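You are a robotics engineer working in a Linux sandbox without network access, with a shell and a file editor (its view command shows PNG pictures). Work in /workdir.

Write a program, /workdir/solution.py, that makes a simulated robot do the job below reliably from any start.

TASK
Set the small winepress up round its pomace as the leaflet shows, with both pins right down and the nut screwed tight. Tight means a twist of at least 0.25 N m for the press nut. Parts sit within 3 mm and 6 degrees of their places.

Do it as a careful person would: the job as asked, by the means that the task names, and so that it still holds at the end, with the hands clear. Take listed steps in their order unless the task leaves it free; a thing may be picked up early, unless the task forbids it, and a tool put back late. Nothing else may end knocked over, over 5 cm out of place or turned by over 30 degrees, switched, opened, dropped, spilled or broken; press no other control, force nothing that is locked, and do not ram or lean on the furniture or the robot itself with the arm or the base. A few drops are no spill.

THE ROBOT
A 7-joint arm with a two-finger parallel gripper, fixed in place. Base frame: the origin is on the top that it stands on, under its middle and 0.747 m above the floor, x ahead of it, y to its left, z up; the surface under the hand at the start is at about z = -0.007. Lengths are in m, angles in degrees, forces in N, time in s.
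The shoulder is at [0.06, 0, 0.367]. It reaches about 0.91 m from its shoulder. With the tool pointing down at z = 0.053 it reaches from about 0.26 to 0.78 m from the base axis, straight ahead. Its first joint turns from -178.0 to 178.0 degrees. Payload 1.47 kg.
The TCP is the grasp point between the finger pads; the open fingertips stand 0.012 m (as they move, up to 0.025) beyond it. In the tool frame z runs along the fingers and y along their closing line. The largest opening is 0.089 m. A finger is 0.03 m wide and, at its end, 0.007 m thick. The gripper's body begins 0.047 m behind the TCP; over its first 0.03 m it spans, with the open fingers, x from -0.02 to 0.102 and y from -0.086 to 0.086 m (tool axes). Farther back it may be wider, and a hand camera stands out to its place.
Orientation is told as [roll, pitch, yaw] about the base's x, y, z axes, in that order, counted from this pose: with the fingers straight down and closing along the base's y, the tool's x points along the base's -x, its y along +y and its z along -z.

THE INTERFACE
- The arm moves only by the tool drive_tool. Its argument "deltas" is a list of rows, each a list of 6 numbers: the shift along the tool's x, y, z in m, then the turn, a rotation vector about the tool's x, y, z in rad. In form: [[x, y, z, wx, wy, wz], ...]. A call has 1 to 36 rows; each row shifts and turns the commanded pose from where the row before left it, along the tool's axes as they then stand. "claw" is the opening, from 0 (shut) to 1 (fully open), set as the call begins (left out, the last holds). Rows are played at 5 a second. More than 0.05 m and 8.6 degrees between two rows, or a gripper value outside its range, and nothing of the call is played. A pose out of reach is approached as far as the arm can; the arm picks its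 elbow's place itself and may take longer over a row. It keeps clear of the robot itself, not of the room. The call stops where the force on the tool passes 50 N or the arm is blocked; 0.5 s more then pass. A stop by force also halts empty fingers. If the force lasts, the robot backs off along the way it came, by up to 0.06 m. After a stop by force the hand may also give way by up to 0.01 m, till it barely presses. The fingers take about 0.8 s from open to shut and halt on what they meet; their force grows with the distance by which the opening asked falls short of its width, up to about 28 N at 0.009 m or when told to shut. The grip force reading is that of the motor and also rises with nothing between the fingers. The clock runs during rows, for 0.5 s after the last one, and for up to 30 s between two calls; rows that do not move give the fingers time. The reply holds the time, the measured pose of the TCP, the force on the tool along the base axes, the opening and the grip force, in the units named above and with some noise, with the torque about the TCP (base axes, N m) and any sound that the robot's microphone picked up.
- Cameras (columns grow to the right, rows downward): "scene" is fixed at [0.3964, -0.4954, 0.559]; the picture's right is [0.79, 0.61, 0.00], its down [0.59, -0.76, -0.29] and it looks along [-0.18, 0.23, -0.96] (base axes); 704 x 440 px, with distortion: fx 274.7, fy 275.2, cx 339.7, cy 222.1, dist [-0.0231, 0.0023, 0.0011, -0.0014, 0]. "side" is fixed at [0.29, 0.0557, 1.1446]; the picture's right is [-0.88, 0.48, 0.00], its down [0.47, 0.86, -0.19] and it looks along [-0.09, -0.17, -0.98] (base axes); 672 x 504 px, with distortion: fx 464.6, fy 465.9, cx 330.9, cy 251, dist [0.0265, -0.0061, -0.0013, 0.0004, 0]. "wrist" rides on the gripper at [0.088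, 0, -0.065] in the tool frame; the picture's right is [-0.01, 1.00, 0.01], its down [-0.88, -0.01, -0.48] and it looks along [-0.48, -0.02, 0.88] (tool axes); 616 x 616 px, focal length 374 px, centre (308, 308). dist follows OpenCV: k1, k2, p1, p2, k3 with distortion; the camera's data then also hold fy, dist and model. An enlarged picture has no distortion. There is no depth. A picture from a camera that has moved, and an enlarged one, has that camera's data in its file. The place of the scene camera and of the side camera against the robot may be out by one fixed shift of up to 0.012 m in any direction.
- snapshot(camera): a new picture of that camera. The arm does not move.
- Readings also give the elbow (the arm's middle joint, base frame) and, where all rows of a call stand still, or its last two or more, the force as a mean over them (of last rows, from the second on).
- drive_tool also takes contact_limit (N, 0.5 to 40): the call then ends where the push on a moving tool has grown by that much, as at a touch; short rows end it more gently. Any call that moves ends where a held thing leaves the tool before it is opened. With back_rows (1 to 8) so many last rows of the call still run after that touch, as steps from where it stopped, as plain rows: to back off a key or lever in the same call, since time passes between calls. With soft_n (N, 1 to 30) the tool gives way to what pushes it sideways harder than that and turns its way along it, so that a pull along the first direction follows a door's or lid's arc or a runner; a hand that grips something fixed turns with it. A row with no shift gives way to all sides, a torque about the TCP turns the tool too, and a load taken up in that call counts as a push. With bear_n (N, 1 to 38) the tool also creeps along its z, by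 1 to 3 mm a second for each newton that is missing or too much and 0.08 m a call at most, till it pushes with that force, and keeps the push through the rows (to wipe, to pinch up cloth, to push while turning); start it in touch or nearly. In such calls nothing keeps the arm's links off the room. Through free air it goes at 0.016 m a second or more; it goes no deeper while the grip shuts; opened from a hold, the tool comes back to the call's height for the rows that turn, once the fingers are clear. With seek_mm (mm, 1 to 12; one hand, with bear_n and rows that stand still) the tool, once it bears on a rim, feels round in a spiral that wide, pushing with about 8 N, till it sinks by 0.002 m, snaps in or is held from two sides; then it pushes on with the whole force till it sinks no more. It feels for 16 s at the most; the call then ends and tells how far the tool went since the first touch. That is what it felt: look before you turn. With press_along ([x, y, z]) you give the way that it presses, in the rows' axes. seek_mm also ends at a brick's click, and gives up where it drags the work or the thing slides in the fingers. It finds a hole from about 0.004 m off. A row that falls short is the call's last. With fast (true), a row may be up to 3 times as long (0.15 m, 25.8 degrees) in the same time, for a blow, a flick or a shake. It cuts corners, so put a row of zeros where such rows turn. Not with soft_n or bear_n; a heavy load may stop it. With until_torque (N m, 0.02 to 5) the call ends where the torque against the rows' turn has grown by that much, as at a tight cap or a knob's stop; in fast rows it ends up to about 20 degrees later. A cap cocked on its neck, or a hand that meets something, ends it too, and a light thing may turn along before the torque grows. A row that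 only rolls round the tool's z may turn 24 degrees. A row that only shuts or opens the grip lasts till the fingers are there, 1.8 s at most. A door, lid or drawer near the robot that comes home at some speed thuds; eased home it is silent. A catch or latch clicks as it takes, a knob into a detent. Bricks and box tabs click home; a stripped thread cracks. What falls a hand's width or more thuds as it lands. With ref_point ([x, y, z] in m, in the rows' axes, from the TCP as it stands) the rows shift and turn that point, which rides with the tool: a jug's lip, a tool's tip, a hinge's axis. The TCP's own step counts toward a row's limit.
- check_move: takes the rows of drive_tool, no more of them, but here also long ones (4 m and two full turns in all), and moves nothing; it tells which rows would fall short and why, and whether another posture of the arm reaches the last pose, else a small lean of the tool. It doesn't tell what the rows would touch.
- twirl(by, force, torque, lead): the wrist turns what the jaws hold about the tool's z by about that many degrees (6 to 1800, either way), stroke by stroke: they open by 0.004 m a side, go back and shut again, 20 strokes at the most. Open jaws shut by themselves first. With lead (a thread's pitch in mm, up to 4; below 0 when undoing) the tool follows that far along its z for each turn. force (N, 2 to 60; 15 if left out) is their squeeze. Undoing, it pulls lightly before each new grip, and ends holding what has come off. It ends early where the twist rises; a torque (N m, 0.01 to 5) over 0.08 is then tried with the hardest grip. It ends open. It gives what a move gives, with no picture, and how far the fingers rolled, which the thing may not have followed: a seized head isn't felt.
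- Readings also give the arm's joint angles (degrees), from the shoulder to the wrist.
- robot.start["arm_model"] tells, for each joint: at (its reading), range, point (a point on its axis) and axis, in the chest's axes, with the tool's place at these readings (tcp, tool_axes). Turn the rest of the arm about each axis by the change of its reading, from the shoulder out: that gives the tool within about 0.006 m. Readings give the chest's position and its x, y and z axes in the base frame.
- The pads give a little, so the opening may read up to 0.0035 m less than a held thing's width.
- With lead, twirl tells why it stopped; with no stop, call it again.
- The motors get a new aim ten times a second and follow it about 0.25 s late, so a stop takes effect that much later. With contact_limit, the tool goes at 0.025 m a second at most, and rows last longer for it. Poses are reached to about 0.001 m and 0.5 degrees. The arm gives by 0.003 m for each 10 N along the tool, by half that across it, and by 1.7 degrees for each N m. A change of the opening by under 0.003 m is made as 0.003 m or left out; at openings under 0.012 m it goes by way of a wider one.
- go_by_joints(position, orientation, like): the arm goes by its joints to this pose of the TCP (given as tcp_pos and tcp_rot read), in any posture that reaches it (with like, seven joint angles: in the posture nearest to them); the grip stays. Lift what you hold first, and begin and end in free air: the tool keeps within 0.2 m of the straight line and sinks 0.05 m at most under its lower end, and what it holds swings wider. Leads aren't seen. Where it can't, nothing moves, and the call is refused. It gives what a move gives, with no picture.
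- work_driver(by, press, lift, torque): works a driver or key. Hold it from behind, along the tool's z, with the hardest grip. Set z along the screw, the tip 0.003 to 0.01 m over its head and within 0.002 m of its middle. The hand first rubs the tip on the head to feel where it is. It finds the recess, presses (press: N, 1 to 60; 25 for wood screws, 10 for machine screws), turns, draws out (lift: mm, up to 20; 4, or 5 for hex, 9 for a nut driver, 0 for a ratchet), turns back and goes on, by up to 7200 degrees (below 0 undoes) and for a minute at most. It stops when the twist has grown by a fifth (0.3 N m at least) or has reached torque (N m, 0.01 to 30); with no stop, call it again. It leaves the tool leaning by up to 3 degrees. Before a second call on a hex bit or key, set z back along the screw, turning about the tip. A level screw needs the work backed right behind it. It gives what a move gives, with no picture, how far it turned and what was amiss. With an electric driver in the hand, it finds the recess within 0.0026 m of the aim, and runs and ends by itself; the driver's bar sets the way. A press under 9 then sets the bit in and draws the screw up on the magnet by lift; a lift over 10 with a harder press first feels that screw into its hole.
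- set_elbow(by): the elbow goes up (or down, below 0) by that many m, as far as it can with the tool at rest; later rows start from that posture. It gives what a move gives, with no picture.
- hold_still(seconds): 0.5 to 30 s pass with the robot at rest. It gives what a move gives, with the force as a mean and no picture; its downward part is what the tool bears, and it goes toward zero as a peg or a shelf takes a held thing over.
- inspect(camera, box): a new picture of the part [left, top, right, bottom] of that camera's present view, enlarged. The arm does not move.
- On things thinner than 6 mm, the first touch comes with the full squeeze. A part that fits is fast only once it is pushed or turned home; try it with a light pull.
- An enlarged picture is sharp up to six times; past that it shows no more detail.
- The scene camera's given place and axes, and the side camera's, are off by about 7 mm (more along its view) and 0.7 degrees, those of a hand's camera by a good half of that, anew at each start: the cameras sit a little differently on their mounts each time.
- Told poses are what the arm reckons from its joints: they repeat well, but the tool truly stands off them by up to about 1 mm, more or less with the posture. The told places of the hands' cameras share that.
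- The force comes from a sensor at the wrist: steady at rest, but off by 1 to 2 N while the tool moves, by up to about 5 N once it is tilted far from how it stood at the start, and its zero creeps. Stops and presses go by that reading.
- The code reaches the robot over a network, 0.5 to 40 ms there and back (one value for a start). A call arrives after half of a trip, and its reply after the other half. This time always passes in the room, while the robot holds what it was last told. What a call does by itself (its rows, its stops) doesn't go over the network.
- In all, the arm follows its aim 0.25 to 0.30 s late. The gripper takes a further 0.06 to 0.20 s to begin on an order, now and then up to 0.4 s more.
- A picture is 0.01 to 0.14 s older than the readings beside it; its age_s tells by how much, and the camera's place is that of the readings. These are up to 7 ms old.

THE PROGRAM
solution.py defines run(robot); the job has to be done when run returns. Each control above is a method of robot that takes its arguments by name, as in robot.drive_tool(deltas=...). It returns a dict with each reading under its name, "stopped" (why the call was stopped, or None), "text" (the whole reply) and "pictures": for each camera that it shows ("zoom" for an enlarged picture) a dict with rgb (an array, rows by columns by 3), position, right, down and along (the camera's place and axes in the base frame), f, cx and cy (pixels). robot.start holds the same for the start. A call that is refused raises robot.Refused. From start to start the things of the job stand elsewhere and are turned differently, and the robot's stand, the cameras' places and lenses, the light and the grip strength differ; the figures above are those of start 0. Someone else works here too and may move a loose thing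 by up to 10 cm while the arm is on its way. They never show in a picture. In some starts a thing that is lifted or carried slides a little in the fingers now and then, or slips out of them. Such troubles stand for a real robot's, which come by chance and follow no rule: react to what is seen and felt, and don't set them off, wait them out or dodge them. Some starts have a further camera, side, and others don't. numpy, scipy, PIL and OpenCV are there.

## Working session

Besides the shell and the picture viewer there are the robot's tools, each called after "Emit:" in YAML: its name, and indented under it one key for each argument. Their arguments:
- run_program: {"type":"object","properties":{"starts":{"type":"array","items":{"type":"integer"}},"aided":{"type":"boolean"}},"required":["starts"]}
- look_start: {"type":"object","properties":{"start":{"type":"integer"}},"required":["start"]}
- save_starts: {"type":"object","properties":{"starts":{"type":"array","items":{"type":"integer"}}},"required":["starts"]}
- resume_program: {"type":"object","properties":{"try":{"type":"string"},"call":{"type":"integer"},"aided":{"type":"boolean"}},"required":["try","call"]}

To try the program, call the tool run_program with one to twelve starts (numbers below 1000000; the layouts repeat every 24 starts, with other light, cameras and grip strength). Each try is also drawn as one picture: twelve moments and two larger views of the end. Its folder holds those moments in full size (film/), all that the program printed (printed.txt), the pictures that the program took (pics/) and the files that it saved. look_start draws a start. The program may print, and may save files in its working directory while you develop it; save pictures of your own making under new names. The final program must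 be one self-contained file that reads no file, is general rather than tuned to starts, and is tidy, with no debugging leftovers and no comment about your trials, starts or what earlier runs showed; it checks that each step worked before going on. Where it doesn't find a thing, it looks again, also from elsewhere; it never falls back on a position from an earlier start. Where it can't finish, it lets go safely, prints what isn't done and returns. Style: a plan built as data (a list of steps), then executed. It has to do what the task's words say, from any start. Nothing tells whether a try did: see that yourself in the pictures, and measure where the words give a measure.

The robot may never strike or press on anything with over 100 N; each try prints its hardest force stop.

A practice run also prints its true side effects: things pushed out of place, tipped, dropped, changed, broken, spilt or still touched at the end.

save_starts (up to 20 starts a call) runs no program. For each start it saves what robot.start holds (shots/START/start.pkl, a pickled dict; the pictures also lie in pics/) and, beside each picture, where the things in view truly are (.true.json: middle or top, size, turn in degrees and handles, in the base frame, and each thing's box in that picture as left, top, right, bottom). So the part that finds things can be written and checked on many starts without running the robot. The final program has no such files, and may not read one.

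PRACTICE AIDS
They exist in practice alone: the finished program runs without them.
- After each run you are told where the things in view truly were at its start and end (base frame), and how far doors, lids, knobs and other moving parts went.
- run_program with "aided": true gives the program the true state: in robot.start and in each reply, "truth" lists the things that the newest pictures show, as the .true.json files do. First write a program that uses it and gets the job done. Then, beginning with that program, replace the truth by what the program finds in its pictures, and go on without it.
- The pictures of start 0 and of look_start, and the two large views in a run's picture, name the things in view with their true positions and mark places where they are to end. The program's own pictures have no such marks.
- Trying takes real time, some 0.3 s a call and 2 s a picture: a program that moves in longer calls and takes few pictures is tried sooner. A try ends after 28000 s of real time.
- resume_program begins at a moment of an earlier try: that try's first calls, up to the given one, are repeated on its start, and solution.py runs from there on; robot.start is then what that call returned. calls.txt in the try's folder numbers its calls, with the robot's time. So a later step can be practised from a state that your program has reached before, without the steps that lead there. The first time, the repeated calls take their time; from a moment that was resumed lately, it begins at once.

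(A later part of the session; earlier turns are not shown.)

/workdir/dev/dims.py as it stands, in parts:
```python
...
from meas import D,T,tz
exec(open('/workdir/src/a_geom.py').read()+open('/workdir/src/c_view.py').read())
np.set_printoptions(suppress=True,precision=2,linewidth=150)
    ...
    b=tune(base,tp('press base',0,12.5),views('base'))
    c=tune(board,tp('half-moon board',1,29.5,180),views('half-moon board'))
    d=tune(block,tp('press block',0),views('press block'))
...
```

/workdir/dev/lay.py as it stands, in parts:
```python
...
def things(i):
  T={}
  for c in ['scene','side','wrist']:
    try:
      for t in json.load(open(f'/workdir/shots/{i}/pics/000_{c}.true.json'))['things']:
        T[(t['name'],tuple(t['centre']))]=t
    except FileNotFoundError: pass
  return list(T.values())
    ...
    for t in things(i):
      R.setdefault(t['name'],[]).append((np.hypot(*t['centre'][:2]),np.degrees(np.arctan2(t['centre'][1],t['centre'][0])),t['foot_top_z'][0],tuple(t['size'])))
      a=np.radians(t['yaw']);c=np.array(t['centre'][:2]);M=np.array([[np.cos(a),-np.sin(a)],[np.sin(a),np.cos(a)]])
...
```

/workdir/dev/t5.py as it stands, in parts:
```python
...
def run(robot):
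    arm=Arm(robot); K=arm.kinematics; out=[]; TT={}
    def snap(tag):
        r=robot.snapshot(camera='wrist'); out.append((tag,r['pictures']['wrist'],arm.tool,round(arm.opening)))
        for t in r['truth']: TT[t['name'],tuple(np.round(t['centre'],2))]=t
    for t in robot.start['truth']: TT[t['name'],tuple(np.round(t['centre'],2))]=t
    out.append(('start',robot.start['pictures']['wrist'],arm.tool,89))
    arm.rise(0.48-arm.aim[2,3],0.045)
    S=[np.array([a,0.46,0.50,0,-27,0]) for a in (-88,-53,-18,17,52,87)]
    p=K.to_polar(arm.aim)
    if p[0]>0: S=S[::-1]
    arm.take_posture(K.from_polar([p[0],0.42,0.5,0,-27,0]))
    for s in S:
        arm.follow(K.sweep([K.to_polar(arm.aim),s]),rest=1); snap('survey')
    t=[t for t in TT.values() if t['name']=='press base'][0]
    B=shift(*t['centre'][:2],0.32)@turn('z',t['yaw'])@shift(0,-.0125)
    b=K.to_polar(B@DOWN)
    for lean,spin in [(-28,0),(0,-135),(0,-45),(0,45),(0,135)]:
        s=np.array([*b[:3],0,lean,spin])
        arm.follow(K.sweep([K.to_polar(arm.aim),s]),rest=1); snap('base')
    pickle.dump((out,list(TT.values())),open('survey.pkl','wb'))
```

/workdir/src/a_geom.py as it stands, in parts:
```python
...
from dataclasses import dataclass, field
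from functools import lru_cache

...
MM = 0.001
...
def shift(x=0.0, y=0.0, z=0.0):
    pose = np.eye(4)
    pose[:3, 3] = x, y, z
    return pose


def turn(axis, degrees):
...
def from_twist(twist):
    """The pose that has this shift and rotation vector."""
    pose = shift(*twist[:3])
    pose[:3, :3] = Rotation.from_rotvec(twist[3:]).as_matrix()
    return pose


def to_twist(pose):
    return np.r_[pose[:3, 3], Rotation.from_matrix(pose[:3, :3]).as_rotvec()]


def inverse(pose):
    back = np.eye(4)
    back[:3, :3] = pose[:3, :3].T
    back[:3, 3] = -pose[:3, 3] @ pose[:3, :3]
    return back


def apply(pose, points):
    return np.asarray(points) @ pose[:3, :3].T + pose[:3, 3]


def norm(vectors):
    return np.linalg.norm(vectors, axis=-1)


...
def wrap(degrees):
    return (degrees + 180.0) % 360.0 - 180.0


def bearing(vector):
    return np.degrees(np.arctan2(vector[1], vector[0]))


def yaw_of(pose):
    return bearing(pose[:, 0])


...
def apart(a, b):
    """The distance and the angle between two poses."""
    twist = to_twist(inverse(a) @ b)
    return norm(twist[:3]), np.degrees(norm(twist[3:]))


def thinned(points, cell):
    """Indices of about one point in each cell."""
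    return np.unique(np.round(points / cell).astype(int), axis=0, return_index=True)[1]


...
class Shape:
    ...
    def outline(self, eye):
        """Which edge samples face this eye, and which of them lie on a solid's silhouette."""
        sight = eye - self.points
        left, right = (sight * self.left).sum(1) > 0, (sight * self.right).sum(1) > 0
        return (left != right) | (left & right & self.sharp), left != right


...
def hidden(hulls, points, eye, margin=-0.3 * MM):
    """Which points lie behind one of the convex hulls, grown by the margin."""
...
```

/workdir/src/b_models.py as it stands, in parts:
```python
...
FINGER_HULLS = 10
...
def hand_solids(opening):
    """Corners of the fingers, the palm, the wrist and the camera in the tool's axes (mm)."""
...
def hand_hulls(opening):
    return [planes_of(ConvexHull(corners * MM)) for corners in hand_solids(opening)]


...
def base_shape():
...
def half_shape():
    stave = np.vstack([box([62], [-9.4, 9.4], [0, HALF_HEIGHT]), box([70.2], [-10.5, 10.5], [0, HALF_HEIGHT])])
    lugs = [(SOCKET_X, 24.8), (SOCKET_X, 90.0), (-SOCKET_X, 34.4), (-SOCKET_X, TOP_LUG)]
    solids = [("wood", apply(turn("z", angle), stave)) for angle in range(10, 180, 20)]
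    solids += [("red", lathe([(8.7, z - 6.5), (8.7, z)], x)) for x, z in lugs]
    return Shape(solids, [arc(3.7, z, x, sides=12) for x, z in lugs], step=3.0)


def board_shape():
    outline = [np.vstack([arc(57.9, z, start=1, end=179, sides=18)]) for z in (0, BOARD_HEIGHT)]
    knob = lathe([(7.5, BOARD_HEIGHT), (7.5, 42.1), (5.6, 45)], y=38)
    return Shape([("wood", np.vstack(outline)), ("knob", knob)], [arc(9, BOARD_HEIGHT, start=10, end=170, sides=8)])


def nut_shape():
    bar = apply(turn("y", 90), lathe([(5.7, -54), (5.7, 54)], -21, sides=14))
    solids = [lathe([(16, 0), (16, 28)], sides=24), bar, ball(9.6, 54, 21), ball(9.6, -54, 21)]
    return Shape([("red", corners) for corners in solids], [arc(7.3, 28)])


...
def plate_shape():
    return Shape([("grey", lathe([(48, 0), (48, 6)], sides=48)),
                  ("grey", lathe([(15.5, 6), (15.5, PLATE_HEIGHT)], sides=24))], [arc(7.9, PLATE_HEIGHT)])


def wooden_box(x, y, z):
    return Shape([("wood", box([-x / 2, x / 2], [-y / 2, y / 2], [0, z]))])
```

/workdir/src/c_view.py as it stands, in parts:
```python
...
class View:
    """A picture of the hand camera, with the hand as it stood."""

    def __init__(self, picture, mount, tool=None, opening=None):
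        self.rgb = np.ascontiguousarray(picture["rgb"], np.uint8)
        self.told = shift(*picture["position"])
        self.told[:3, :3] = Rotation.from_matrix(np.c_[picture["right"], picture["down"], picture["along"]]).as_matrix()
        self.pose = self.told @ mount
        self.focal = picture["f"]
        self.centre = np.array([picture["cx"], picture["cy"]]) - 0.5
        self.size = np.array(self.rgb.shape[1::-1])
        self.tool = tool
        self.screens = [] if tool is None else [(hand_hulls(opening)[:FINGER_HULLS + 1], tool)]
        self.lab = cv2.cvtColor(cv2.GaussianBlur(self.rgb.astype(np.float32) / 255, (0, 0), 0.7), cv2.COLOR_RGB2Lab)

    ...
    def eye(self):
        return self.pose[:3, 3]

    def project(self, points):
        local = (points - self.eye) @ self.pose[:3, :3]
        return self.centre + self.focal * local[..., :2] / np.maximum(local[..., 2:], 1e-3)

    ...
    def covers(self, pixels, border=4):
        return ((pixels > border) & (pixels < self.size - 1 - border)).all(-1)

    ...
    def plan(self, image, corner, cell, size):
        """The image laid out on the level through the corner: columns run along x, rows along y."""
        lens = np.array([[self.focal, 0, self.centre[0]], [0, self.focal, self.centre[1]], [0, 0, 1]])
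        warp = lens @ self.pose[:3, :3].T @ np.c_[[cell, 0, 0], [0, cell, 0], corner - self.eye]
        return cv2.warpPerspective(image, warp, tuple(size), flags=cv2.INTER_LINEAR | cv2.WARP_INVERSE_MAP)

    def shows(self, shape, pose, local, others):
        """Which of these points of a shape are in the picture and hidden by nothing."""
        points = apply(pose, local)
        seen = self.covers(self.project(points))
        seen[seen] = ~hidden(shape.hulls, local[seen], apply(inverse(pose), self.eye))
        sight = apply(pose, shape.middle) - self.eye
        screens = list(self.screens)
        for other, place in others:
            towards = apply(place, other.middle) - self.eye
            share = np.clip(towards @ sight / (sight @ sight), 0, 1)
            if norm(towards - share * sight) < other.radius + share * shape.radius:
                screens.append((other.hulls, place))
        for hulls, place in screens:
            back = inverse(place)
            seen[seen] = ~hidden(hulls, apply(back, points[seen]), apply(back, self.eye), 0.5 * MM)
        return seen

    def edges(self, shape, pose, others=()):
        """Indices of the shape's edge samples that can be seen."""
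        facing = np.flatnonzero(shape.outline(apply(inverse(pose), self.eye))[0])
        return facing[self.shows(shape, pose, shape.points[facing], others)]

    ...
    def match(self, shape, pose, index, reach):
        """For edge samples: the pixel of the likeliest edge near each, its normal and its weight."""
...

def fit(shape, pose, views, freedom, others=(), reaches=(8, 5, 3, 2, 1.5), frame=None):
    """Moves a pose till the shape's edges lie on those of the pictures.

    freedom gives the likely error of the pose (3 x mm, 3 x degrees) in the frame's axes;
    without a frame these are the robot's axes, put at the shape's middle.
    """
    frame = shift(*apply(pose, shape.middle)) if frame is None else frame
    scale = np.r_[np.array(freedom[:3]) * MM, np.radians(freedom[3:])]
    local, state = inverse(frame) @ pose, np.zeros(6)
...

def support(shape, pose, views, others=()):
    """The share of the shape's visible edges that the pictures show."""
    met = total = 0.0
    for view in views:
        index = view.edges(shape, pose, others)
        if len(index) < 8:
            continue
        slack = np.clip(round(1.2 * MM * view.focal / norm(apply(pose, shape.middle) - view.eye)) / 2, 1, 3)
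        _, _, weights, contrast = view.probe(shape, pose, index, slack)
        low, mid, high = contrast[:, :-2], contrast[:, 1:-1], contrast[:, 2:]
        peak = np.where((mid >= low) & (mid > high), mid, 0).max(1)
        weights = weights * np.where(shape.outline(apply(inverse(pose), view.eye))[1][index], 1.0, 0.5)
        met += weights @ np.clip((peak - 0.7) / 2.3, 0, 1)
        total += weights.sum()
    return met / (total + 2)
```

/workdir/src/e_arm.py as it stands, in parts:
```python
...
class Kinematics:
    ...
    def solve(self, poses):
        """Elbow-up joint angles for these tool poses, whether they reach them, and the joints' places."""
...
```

View /workdir/dev/leaf.png

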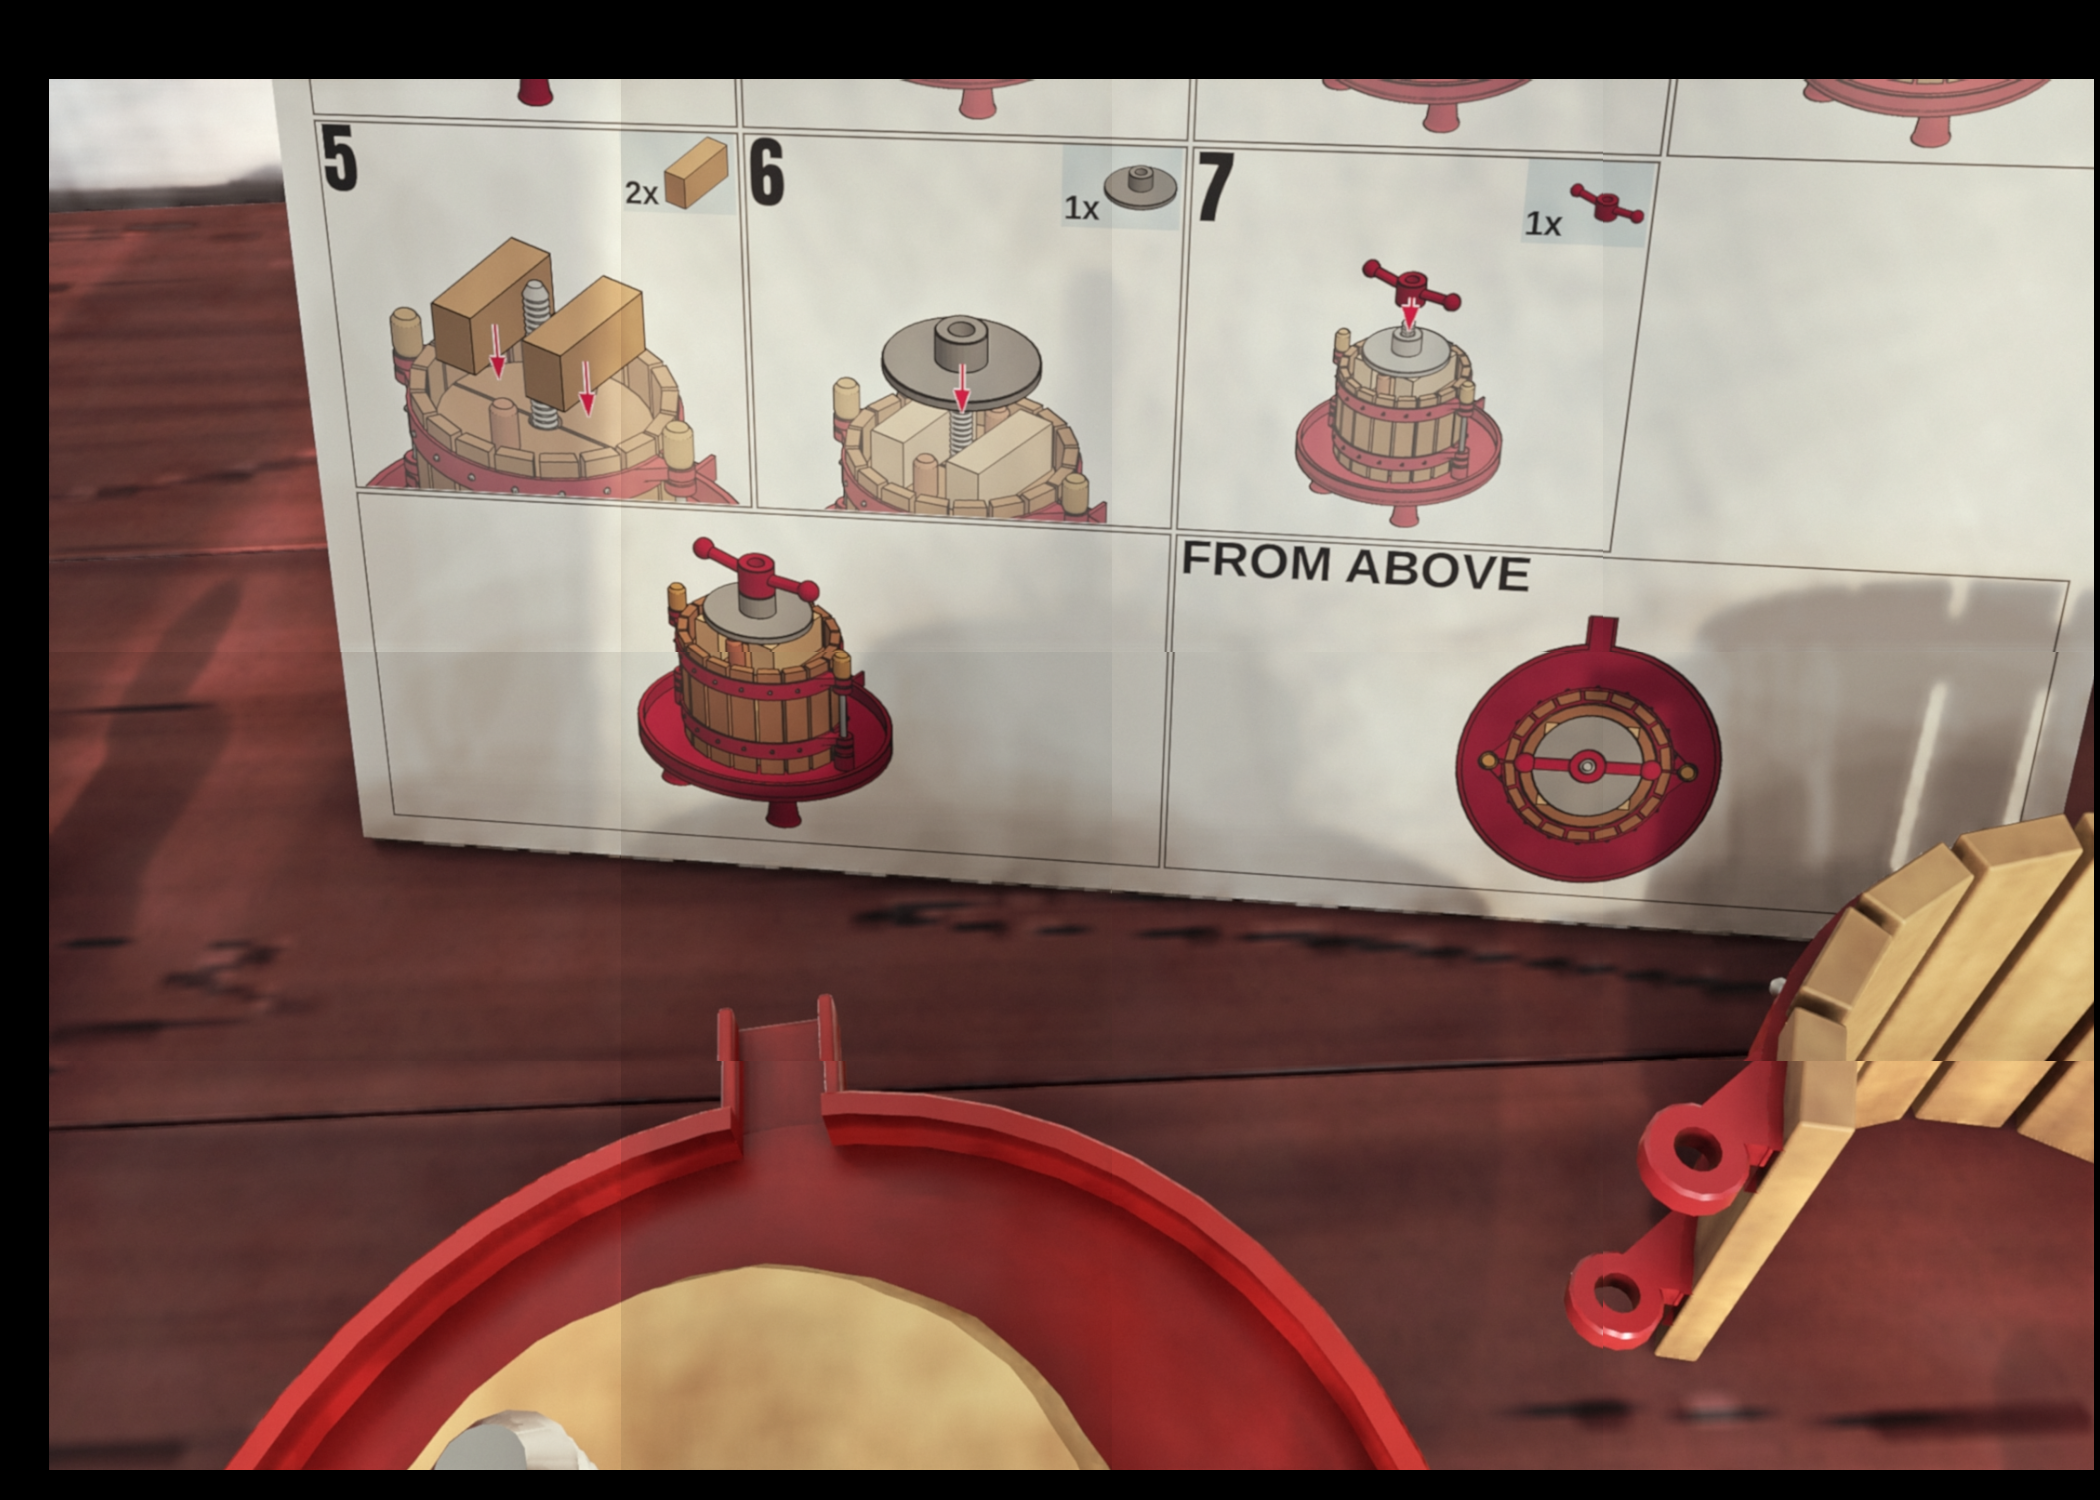

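View /workdir/dev/a.png

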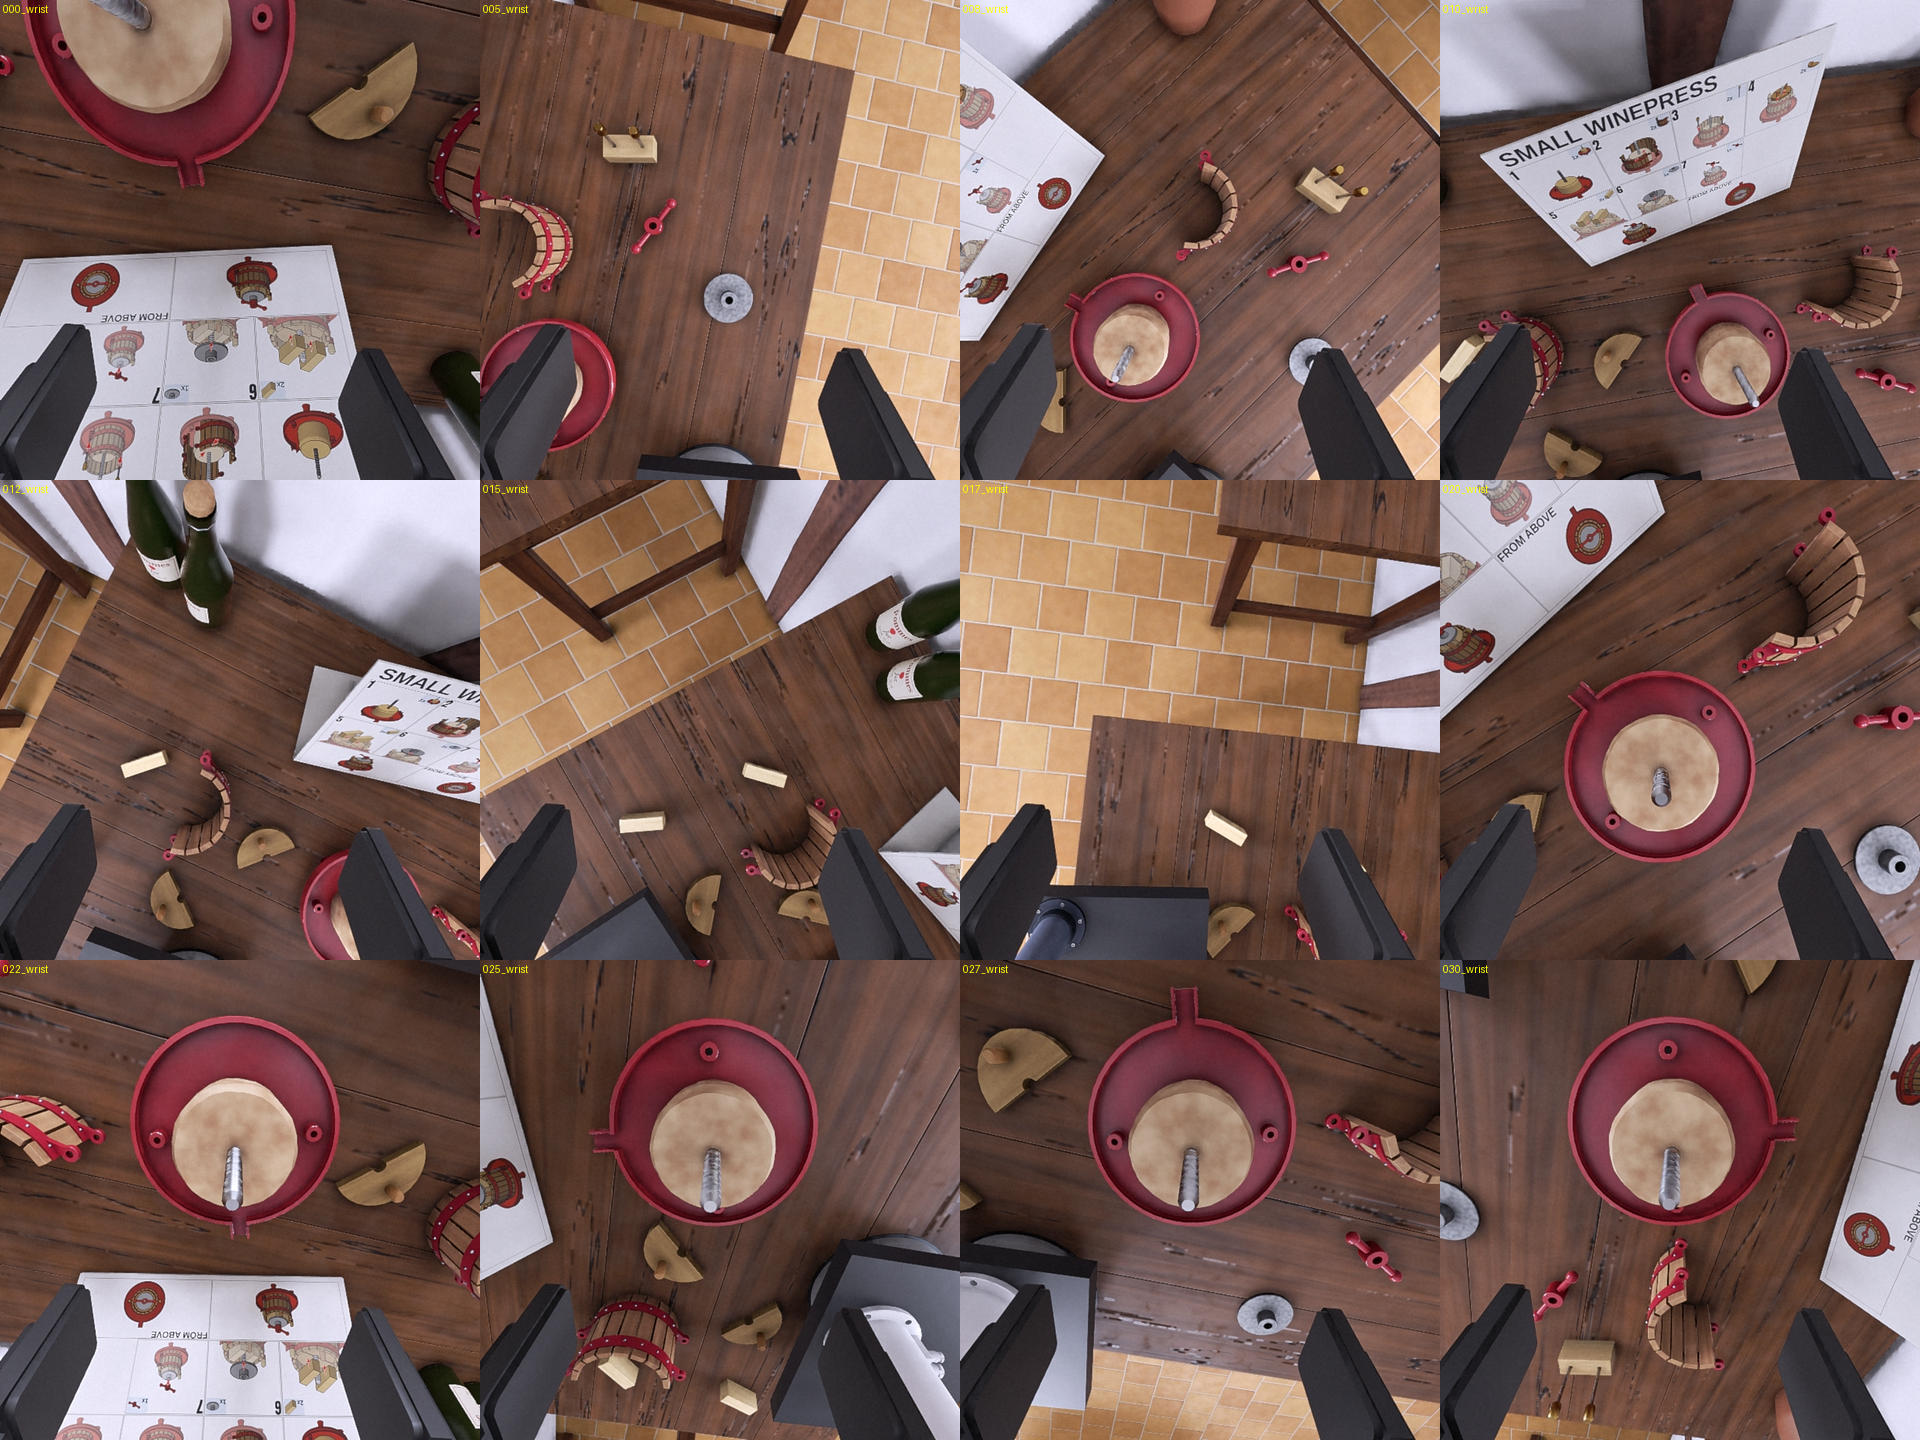

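```bash
cd /workdir && python3 - <<'EOF'
import re
s=open('src/c_view.py').read()
a=s.index('def fit(shape'); b=s.index('def support(')
new='''def align(shape, place, size, views, others, reaches):
    """The state at which the poses place(state, view) lay the shape's edges on those of the pictures.

    The state is counted in units of its likely error, so what the pictures leave open stays at zero.
    """
    state = np.zeros(size)
    for count, reach in enumerate(reaches):
        if count % 2 == 0:
            seen = [(view, view.edges(shape, place(state, view), others)) for view in views]
        slopes, misses, weights = [], [], []
        for view, index in seen:
            if len(index) < 8:
                continue
            found, across, weight = view.match(shape, place(state, view), index, reach)
            here, *nudged = (view.project(apply(place(state + nudge, view), shape.points[index]))
                             for nudge in [0, *0.01 * np.eye(size)])
            slopes.append(((np.array(nudged) - here) * across).sum(2).T / 0.01)
            misses.append(((found - here) * across).sum(1))
            weights.append(weight)
        if not slopes:
            break
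        slope, miss, weight = np.vstack(slopes), np.concatenate(misses), np.concatenate(weights)
        step = np.zeros(size)
        for width in (1.0, 0.6, 0.4, 0.3, 0.3):
            trust = 0.5 * weight / (1 + ((miss - slope @ step) / (width * reach)) ** 2)
            step = np.linalg.solve((slope.T * trust) @ slope + np.eye(size), (slope.T * trust) @ miss - state)
        state += step
    return state


def twist_scale(freedom):
    return np.r_[np.array(freedom[:3]) * MM, np.radians(freedom[3:])]


def fit(shape, pose, views, freedom, others=(), reaches=(8, 5, 3, 2, 1.5), frame=None):
    """Moves a pose till the shape's edges lie on those of the pictures.

    freedom gives the likely error of the pose (3 x mm, 3 x degrees) in the frame's axes;
    without a frame these are the robot's axes, put at the shape's middle.
    """
    frame = shift(*apply(pose, shape.middle)) if frame is None else frame
    local, scale = inverse(frame) @ pose, twist_scale(freedom)

    def place(state, view=None):
        return frame @ from_twist(state * scale) @ local

    return place(align(shape, place, 6, views, others, reaches))


def calibrate(shape, pose, views):
    """The pose of an upright shape seen from all round, and how the camera sits off its told place."""
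    scale = np.r_[twist_scale((8, 8, 8, 0.03, 0.03, 4)), twist_scale((4, 4, 4, 0.6, 0.6, 0.6))]

    def place(state, view):
        pose_error, mount = map(from_twist, np.split(state * scale, 2))
        return view.pose @ inverse(view.told @ mount) @ pose @ pose_error

    pose_error, mount = map(from_twist, np.split(align(shape, place, 12, views, (), (14, 10, 8, 6, 4, 3, 2, 1.5)) * scale, 2))
    return pose @ pose_error, mount


'''
open('src/c_view.py','w').write(s[:a]+new+s[b:])
EOF
cat > dev/lib.py <<'EOF'
import sys,glob,pickle,time,os
for _f in sorted(glob.glob('/workdir/src/*.py')): exec(compile(open(_f).read(),_f,'exec'))
np.set_printoptions(suppress=True,precision=2,linewidth=170)
def load(i):
    return pickle.load(open(glob.glob(f'/workdir/runs/01[012]_start{i}/survey.pkl')[0],'rb'))
OFF={'press base':(12.5,0),'cage half':(32,180),'half-moon board':(29.5,180)}
def tpose(t):
    dy,fl=OFF.get(t['name'],(0,0))
    return shift(*t['centre'][:2],t['foot_top_z'][0])@turn('z',t['yaw']+fl)@shift(0,-dy*MM)
def draw(v,shape,pose,others=(),col=(0,255,0),im=None,k=1):
    im=cv2.resize(v.rgb[:,:,::-1],None,fx=k,fy=k,interpolation=cv2.INTER_CUBIC) if im is None else im
    for u in (v.project(apply(pose,shape.points[v.edges(shape,pose,others)]))+.5)*k-.5: cv2.circle(im,(int(u[0]*16),int(u[1]*16)),10,col,-1,cv2.LINE_AA,4)
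    return im
def tile(ims,cols,out='/workdir/dev/a.png',w=None):
    if w: ims=[cv2.resize(m,(w,int(w*ims[0].shape[0]/ims[0].shape[1])),interpolation=cv2.INTER_AREA) for m in ims]
    ims=list(ims)+[np.zeros_like(ims[0])]*(-len(ims)%cols)
    cv2.imwrite(out,np.vstack([np.hstack(ims[i:i+cols]) for i in range(0,len(ims),cols)]))
EOF
cat > dev/cal2.py <<'EOF'
exec(open('/workdir/dev/lib.py').read())
t0=time.time(); B=base_shape(); print(time.time()-t0,len(B.points),len(B.cloud))
for i in range(24):
    D,T=load(i)
    if i==0:
        for t in T: print(t)
    tb=tpose([t for t in T if t['name']=='press base'][0])
    V=[View(p,np.eye(4),tool,o) for tag,p,tool,o in D if tag!='start']
    V=[v for v in V if v.covers(v.project(tb[:3,3]),60)]
    t0=time.time()
    p0=fit(B,tb@shift(.003,-.002,0.004),V[-4:],(8,8,8,.01,.01,4),reaches=(14,10,6))
    p,m=calibrate(B,p0,V)
    for v in V: v.pose=v.told@m
    print(i,len(V),(p[:3,3]-tb[:3,3])*1000,round(wrap(yaw_of(p)-yaw_of(tb)),2),to_twist(m)*1000,np.array([support(B,p,[v]) for v in V]),round(time.time()-t0,1))
EOF
python3 dev/cal2.py
```

```text
0.1367509365081787 1672 6599
{'name': 'press base', 'centre': [0.287, -0.289, 0.102], 'size': [0.226, 0.251, 0.218], 'yaw': -113.0, 'tilt': 0, 'foot_top_z': [-0.007, 0.211]}
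{'name': 'cage half', 'centre': [0.396, -0.005, 0.048], 'size': [0.187, 0.08, 0.11], 'yaw': -97.0, 'tilt': 0, 'foot_top_z': [-0.007, 0.103]}
{'name': 'cage half', 'centre': [0.296, -0.518, 0.048], 'size': [0.187, 0.08, 0.11], 'yaw': 80.0, 'tilt': 0, 'foot_top_z': [-0.007, 0.103]}
{'name': 'locking pin', 'centre': [0.208, -0.658, 0.058], 'size': [0.016, 0.016, 0.119], 'yaw': -140.0, 'tilt': 1, 'foot_top_z': [-0.002, 0.117]}
{'name': 'locking pin', 'centre': [0.241, -0.696, 0.058], 'size': [0.016, 0.016, 0.119], 'yaw': -141.0, 'tilt': 1, 'foot_top_z': [-0.002, 0.117]}
{'name': 'half-moon board', 'centre': [0.278, -0.067, 0.016], 'size': [0.116, 0.057, 0.045], 'yaw': -95.0, 'tilt': 0, 'foot_top_z': [-0.007, 0.038]}
{'name': 'press block', 'centre': [0.509, 0.072, 0.01], 'size': [0.024, 0.078, 0.034], 'yaw': 16.0, 'tilt': 0, 'foot_top_z': [-0.007, 0.027]}
{'name': 'half-moon board', 'centre': [0.26, 0.059, 0.016], 'size': [0.116, 0.057, 0.045], 'yaw': 158.0, 'tilt': 0, 'foot_top_z': [-0.007, 0.038]}
{'name': 'press block', 'centre': [0.301, 0.266, 0.01], 'size': [0.024, 0.078, 0.034], 'yaw': 32.0, 'tilt': 0, 'foot_top_z': [-0.007, 0.027]}
{'name': 'pressure plate', 'centre': [-0.004, -0.359, 0.007], 'size': [0.096, 0.096, 0.028], 'yaw': 171.0, 'tilt': 0, 'foot_top_z': [-0.007, 0.021]}
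{'name': 'press nut', 'centre': [0.056, -0.479, 0.008], 'size': [0.127, 0.03, 0.03], 'yaw': -6.0, 'tilt': 0, 'foot_top_z': [-0.007, 0.023]}
{'name': 'pin block', 'centre': [0.225, -0.678, 0.013], 'size': [0.09, 0.04, 0.04], 'yaw': -50.0, 'tilt': 0, 'foot_top_z': [-0.007, 0.033]}
{'name': 'leaflet', 'centre': [0.519, -0.356, 0.126], 'size': [0.42, 0.193, 0.265], 'yaw': -95.0, 'tilt': 0, 'foot_top_z': [-0.007, 0.258]}
{'name': 'apple juice bottle', 'centre': [0.68, 0.144, 0.148], 'size': [0.08, 0.08, 0.31], 'yaw': -51.0, 'tilt': 0, 'foot_top_z': [-0.007, 0.303]}
0 9 [ 0.95 -0.44 -0.17] -0.19 [-0.08 -0.64 -2.01 -3.07 -3.82 -6.76] [0.77 0.93 0.89 0.78 0.92 0.92 0.89 0.92 0.9 ] 0.4
1 9 [-0.87  0.18 -0.31] 0.57 [ 4.63 -0.67 -2.07  2.53 -2.28  3.25] [0.89 0.87 0.91 0.86 0.92 0.94 0.91 0.96 0.91] 0.4
2 9 [-0.16  0.1  -0.14] -0.5 [ 2.36 -2.26  0.05 11.13 -0.16  3.07] [0.87 0.86 0.89 0.9  0.88 0.9  0.9  0.94 0.88] 0.4
3 11 [ 0.32 -0.26 -1.6 ] 0.25 [-0.49 -2.77 -2.72 -2.36 -0.24  2.85] [0.71 0.93 0.92 0.93 0.92 0.93 0.95 0.93 0.92 0.93 0.93] 0.5
4 11 [-0.5   0.14  0.09] 0.08 [ 0.6  -2.05 10.02  5.3   4.42  1.24] [0.89 0.89 0.85 0.87 0.9  0.87 0.87 0.9  0.86 0.87 0.87] 0.5
5 9 [ 0.59  0.18 -0.88] 0.33 [-1.58 -0.26 -1.31  1.95  1.    4.78] [0.94 0.92 0.95 0.91 0.95 0.94 0.94 0.95 0.91] 0.4
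6 11 [-0.26 -0.5   0.38] 0.1 [ 3.51 -0.83 -1.33  4.1  -1.06  7.  ] [0.75 0.81 0.92 0.94 0.88 0.84 0.95 0.95 0.93 0.94 0.93] 0.5
7 11 [ 0.55  0.26 -0.27] 0.05 [ 1.9   0.08 -9.21 -2.98 -7.67  2.59] [0.83 0.91 0.9  0.9  0.91 0.85 0.93 0.94 0.91 0.92 0.92] 0.5
8 9 [-0.61  1.12  0.54] 0.21 [-1.19 -2.76  5.32  1.96 -3.64  3.88] [0.86 0.88 0.91 0.91 0.93 0.94 0.91 0.95 0.93] 0.4
9 9 [ 0.77 -1.29 -0.59] 0.37 [-1.07 -0.35 -3.95 -0.06 -4.17 -6.5 ] [0.81 0.93 0.88 0.75 0.91 0.93 0.92 0.94 0.9 ] 0.4
10 9 [ 0.51  0.23 -0.72] 0.0 [  1.74   2.32 -10.54  -3.01  -7.47  -2.68] [0.89 0.92 0.83 0.91 0.92 0.94 0.93 0.96 0.92] 0.4
11 9 [-0.08  0.4   0.15] -0.43 [-1.54 -1.56 -2.68  2.01 -1.87  0.81] [0.84 0.94 0.9  0.82 0.92 0.95 0.93 0.95 0.92] 0.4
12 8 [-0.1   0.67  0.12] -0.29 [ 3.37  2.12 -1.53 -0.61  1.74 -4.92] [0.81 0.87 0.88 0.9  0.89 0.87 0.89 0.87] 0.4
13 9 [ 0.46 -0.25  0.07] 0.21 [-3.95 -2.96 -2.91  3.02 -0.02  4.56] [0.84 0.9  0.93 0.9  0.93 0.89 0.91 0.94 0.92] 0.4
14 8 [-0.28 -0.36 -1.11] 0.26 [ 2.03 -2.9   3.75 -1.1  -0.23 11.3 ] [0.74 0.87 0.87 0.84 0.91 0.88 0.91 0.86] 0.4
15 10 [ 0.07 -0.    0.92] -0.56 [-1.76 -0.57  3.74 -0.97 -0.31 -0.79] [0.77 0.87 0.86 0.85 0.86 0.9  0.85 0.91 0.95 0.87] 0.5
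16 9 [-0.86 -1.36 -0.75] 0.22 [  2.26   1.11 -10.7    3.38  -6.77   3.3 ] [0.94 0.9  0.92 0.93 0.92 0.95 0.93 0.94 0.91] 0.5
17 9 [ 0.94 -1.18 -0.92] 0.58 [ 0.77 -2.08  1.41 -8.27  6.   -6.11] [0.8  0.92 0.91 0.73 0.9  0.94 0.92 0.96 0.9 ] 0.4
18 9 [-0.42  0.14 -0.29] -0.44 [ -1.4    0.26   8.38   3.03  -4.27 -11.83] [0.92 0.82 0.84 0.85 0.89 0.88 0.89 0.86 0.9 ] 0.4
19 9 [ 0.62 -0.01  0.01] -0.07 [-1.53  1.12 -1.04 -5.24 -3.88 -4.77] [0.86 0.9  0.92 0.93 0.92 0.94 0.92 0.96 0.9 ] 0.4
20 10 [ 0.17 -0.41 -1.36] -0.03 [-1.7  -1.38  0.95  1.39 -2.2   0.13] [0.89 0.88 0.87 0.84 0.84 0.9  0.92 0.97 0.91 0.91] 0.4
21 9 [-0.02  0.74  0.88] -0.36 [ 0.84  0.01 -0.8   0.32  6.28 -1.28] [0.92 0.94 0.94 0.93 0.94 0.93 0.95 0.92 0.89] 0.4
22 11 [-0.04 -1.05 -0.56] 0.04 [-3.59 -2.48  2.45  9.27 -8.12  3.81] [0.81 0.75 0.82 0.86 0.82 0.61 0.73 0.86 0.87 0.84 0.9 ] 0.5
23 9 [-0.79  0.14 -0.92] -0.15 [ 2.39  2.55 -3.04 -6.9   5.68  0.3 ] [0.92 0.95 0.94 0.85 0.94 0.91 0.93 0.92 0.91] 0.4
```

```bash
cd /workdir && python3 - <<'EOF'
s=open('src/a_geom.py').read()
s=s.replace("from functools import lru_cache","from functools import cached_property, lru_cache")
s=s.replace('''        return (left != right) | (left & right & self.sharp), left != right
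''','''        return (left != right) | (left & right & self.sharp), left != right
''')
open('src/a_geom.py','w').write(s)
s=open('src/c_view.py').read()
s=s.replace('''    def __init__(self, picture, mount, tool=None, opening=None):''','''    def __init__(self, picture, mount, tool, opening):''')
s=s.replace('''        self.tool = tool
        self.screens = [] if tool is None else [(hand_hulls(opening)[:FINGER_HULLS + 1], tool)]
''','''        self.tool, self.opening = tool, opening
''')
s=s.replace("screens = list(self.screens)","screens = [(hand_hulls(self.opening)[:FINGER_HULLS + 1], self.tool)]")
s=s.replace('''    def shows(self, shape''','''    def patch(self, solids, pose):
        """The pixels that these convex solids cover."""
        mask = np.zeros(self.lab.shape[:2], np.float32)
        for corners in solids:
            points = apply(pose, corners)
            if ((points - self.eye) @ self.pose[:3, 2]).min() > 0.01:
                cv2.fillConvexPoly(mask, cv2.convexHull(self.project(points).round().astype(np.int32)), 1.0)
        return mask

    @cached_property
    def clear(self):
        """The pixels that the fingers leave free."""
        fingers = [corners * MM for corners in hand_solids(self.opening)[:FINGER_HULLS]]
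        return 1 - cv2.dilate(self.patch(fingers, self.tool), np.ones((13, 13)))

    @cached_property
    def strokes(self):
        """For each of eight directions on the level, how well each pixel shows an edge that runs so."""
        dx, dy = (cv2.Sobel(self.lab, -1, *order, scale=1 / 8) for order in ((1, 0), (0, 1)))
        tensor = ((dx + 1j * dy) ** 2).sum(2)
        slope, strength = np.sqrt(tensor), np.sqrt(np.abs(tensor))
        columns, rows = np.meshgrid(*(np.arange(n) - c for n, c in zip(self.size, self.centre)))
        normal = np.dstack([slope.real, slope.imag, -(slope.real * columns + slope.imag * rows) / self.focal])
        run = np.arctan2(normal @ self.pose[1, :3], normal @ self.pose[0, :3]).astype(np.float32) + np.pi / 2
        strength = self.clear * strength ** 2 / (strength ** 2 + 6)
        return [strength * np.maximum(np.cos(2 * run - k * np.pi / 4), 0) ** 3 for k in range(8)]

    def shows(self, shape''')
open('src/c_view.py','w').write(s)
EOF
cat > src/d_find.py <<'EOF'


# ---------------------------------------------------------------- finding things

class Search:
    """Matches the level edges of shapes against pictures, over a patch of the table."""

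    def __init__(self, views, low, high, table, cell):
        self.views, self.cell = views, cell
        self.corner = np.r_[low, table]
        self.size = np.ceil((np.array(high) - low) / cell).astype(int)
        self.layers = {}

    def layer(self, height):
        """The pictures' edges laid out on one level, by direction, and how well each cell is seen."""
        if height not in self.layers:
            corner, total, seen = self.corner + [0, 0, height], 0, 0
            for view in self.views:
                width = 1 + 2 * round(0.75 * self.cell * view.focal / max(view.eye[2] - corner[2], 0.1))
                spread = [cv2.dilate(image, np.ones((width, width))) for image in view.strokes]
                total = total + np.array([view.plan(image, corner, self.cell, self.size) for image in spread])
                seen = seen + view.plan(view.clear, corner, self.cell, self.size)
            self.layers[height] = (total / (seen + 0.15) * 255).astype(np.uint8)
        return self.layers[height]

    def likely(self, shape, rest, symmetry, count):
        """The likeliest poses of a shape that lies on the table in the given way."""
        points, tangents = apply(rest, shape.points), shape.tangents @ rest[:3, :3].T
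        above = apply(inverse(rest), apply(rest, shape.middle) + [0, 0, 10])
        upper = np.maximum(shape.left @ rest[2, :3], shape.right @ rest[2, :3]) > 0.1
        index = np.flatnonzero(shape.outline(above)[0] & upper & (np.abs(tangents[:, 2]) < 0.4))
        index = index[~hidden(shape.hulls, shape.points[index], above)]
        index = index[thinned(points[index], max(2 * self.cell, shape.lengths[index].sum() / 50))]
        layers = [self.layer(round(z / 0.005) * 0.005) for z in points[index, 2]]
        border = int(norm(points[:, :2]).max() / self.cell) + 2
        columns, rows = self.size - 2 * border
        best, yaws = np.zeros((rows, columns), np.uint16), np.zeros((rows, columns))
        turns = max(1, round(np.radians(symmetry) * shape.radius / (2.5 * self.cell)))
        for yaw in np.arange(turns) * symmetry / turns:
            cells = (apply(turn("z", yaw), points[index]) / self.cell).round().astype(int) + border
            runs = ((bearing(tangents[index].T) + yaw) / 22.5).round().astype(int) % 8
            score = np.zeros_like(best)
            for layer, (x, y, _), run in zip(layers, cells, runs):
                score += layer[run, y:y + rows, x:x + columns]
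            yaws[score > best] = yaw
            best = np.maximum(best, score)
        best, poses = cv2.GaussianBlur(best.astype(np.float32), (0, 0), 0.8), []
        for _ in range(count):
            score, (x, y) = cv2.minMaxLoc(best)[1::2]
            cv2.circle(best, (x, y), round(0.02 / self.cell), 0.0, -1)
            place = self.corner + np.array([x + border, y + border, 0]) * self.cell
            poses.append((score / 255 / len(index), shift(*place) @ turn("z", yaws[y, x]) @ rest))
        return poses
EOF
cat > dev/det0.py <<'EOF'
exec(open('/workdir/dev/lib.py').read())
S={'press base':(base_shape(),360),'cage half':(half_shape(),360),'half-moon board':(board_shape(),360),'press block':(wooden_box(24,78,34),180),'pressure plate':(plate_shape(),0),'press nut':(nut_shape(),180),'pin block':(wooden_box(90,40,40),180)}
B=S['press base'][0]
out={}
for i in map(int,sys.argv[1:]):
    D,T=load(i)
    tb=tpose([t for t in T if t['name']=='press base'][0])
    V=[View(p,np.eye(4),tool,o) for tag,p,tool,o in D if tag!='start']
    t0=time.time()
    L=Search(V[:6],(-.3,-.95),(.95,.95),-.005,.005).likely(B,np.eye(4),360,3)
    print(i,'base',[(round(s,2),round(apart(p,tb)[0]*1000),round(apart(p,tb)[1])) for s,p in L],round(time.time()-t0,1))
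    p0=fit(B,tb@shift(.003,-.002,0.004),V[-4:],(8,8,8,.01,.01,4),reaches=(14,10,6))
    p,m=calibrate(B,p0,V); out[i]=(p,m)
    for v in V: v.pose=v.told@m
    t0=time.time()
    se=Search(V[:6],(-.3,-1.0),(.95,1.0),p[2,3],.0025)
    for n,(sh,sym) in list(S.items())[1:]:
        L=se.likely(sh,np.eye(4),sym,6)
        tp=[tpose(t) for t in T if t['name']==n]
        ok=lambda p:any(apart(p,q)[0]<.008 and (sym==0 or abs((yaw_of(p)-yaw_of(q)+sym/2)%sym-sym/2)<10) for q in tp)
        print('   ',n[-6:],' '.join(f"{s:.2f}{'*' if ok(p) else ' '}" for s,p in L),end='')
        if n=='press block': print()
    print('  ',round(time.time()-t0,1))
EOF
python3 dev/det0.py 0 1 2 3 4 5
```

```text
0 base [(0.77, 2, 178), (0.55, 22, 52), (0.51, 20, 76)] 0.7
    e half 0.64* 0.57* 0.36  0.36  0.35  0.35      board 0.73* 0.71* 0.42  0.42  0.41  0.40      block 0.80* 0.77* 0.71  0.68  0.66  0.65 
     plate 0.68* 0.30  0.30  0.29  0.29  0.28     ss nut 0.69* 0.41  0.40  0.40  0.39  0.39      block 0.70* 0.51  0.49  0.48  0.48  0.47    1.8
1 base [(0.78, 2, 2), (0.52, 389, 129), (0.52, 400, 40)] 0.7
    e half 0.71* 0.71* 0.46  0.46  0.45  0.45      board 0.67* 0.66* 0.47  0.44  0.44  0.43      block 0.79* 0.77* 0.67  0.65  0.61  0.60 
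     plate 0.75* 0.31  0.29  0.29  0.29  0.28     ss nut 0.69* 0.45  0.44  0.44  0.43  0.41      block 0.66  0.57  0.55  0.54  0.53  0.52    1.8
2 base [(0.8, 7, 1), (0.5, 290, 30), (0.49, 18, 76)] 0.7
    e half 0.71* 0.67* 0.51  0.45  0.45  0.44      board 0.66* 0.66* 0.45  0.43  0.42  0.42      block 0.76* 0.71* 0.57  0.54  0.54  0.53 
     plate 0.73* 0.29  0.28  0.27  0.26  0.26     ss nut 0.65* 0.47  0.43  0.43  0.43  0.42      block 0.63  0.57  0.55  0.54  0.51  0.49    1.8
3 base [(0.73, 5, 95), (0.49, 25, 30), (0.48, 19, 143)] 0.7
    e half 0.72* 0.68* 0.43  0.40  0.39  0.38      board 0.69* 0.59* 0.46  0.45  0.44  0.43      block 0.85* 0.74* 0.66  0.61  0.60  0.58 
     plate 0.59* 0.33  0.32  0.32  0.32  0.31     ss nut 0.59* 0.46  0.46  0.45  0.44  0.43      block 0.75  0.60  0.54  0.53  0.50  0.50    1.9
4 base [(0.74, 7, 178), (0.53, 19, 131), (0.52, 18, 5)] 0.7
    e half 0.64* 0.60* 0.46  0.40  0.38  0.37      board 0.68* 0.65* 0.44  0.43  0.43  0.42      block 0.78* 0.72* 0.66  0.62  0.61  0.60 
     plate 0.74* 0.30  0.30  0.30  0.30  0.29     ss nut 0.70* 0.44  0.43  0.43  0.43  0.41      block 0.71  0.57  0.53  0.51  0.51  0.51    1.8
5 base [(0.82, 5, 180), (0.55, 346, 166), (0.55, 19, 86)] 0.7
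    e half 0.65* 0.62* 0.38  0.37  0.36  0.36      board 0.67* 0.66* 0.43  0.42  0.41  0.40      block 0.83* 0.76* 0.70  0.59  0.59  0.59 
     plate 0.72* 0.33  0.31  0.29  0.28  0.28     ss nut 0.72* 0.46  0.42  0.42  0.40  0.40      block 0.71  0.71  0.70  0.70  0.69  0.55    2.0
```

```bash
cd /workdir && cat > dev/q.py <<'EOF'
exec(open('/workdir/dev/lib.py').read())
sys.path.insert(0,'dev'); from lay import things
for i in range(24):
    D,T=load(i)
    b=[t for t in T if t['name']=='pin block'][0]; P=tpose(b)
    print(i,b['size'],b['yaw'],[ (apply(inverse(P),t['centre'])*1000).round(1).tolist() for t in T if t['name']=='locking pin'], {(t['name'],tuple(t['size'])) for t in T+things(i) if t['name'] not in ('pin block','locking pin')}-{(t['name'],tuple(t['size'])) for t in load(0)[1]})
EOF
python3 dev/q.py
```

```text
0 [0.09, 0.04, 0.04] -50.0 [[-26.2, -0.2, 65.0], [24.1, 0.7, 65.0]] set()Traceback (most recent call last):
  File "/workdir/dev/q.py", line 5, in <module>
    b=[t for t in T if t['name']=='pin block'][0]; P=tpose(b)
      ~~~~~~~~~~~~~~~~~~~~~~~~~~~~~~~~~~~~~~~~^^^
IndexError: list index out of range
```

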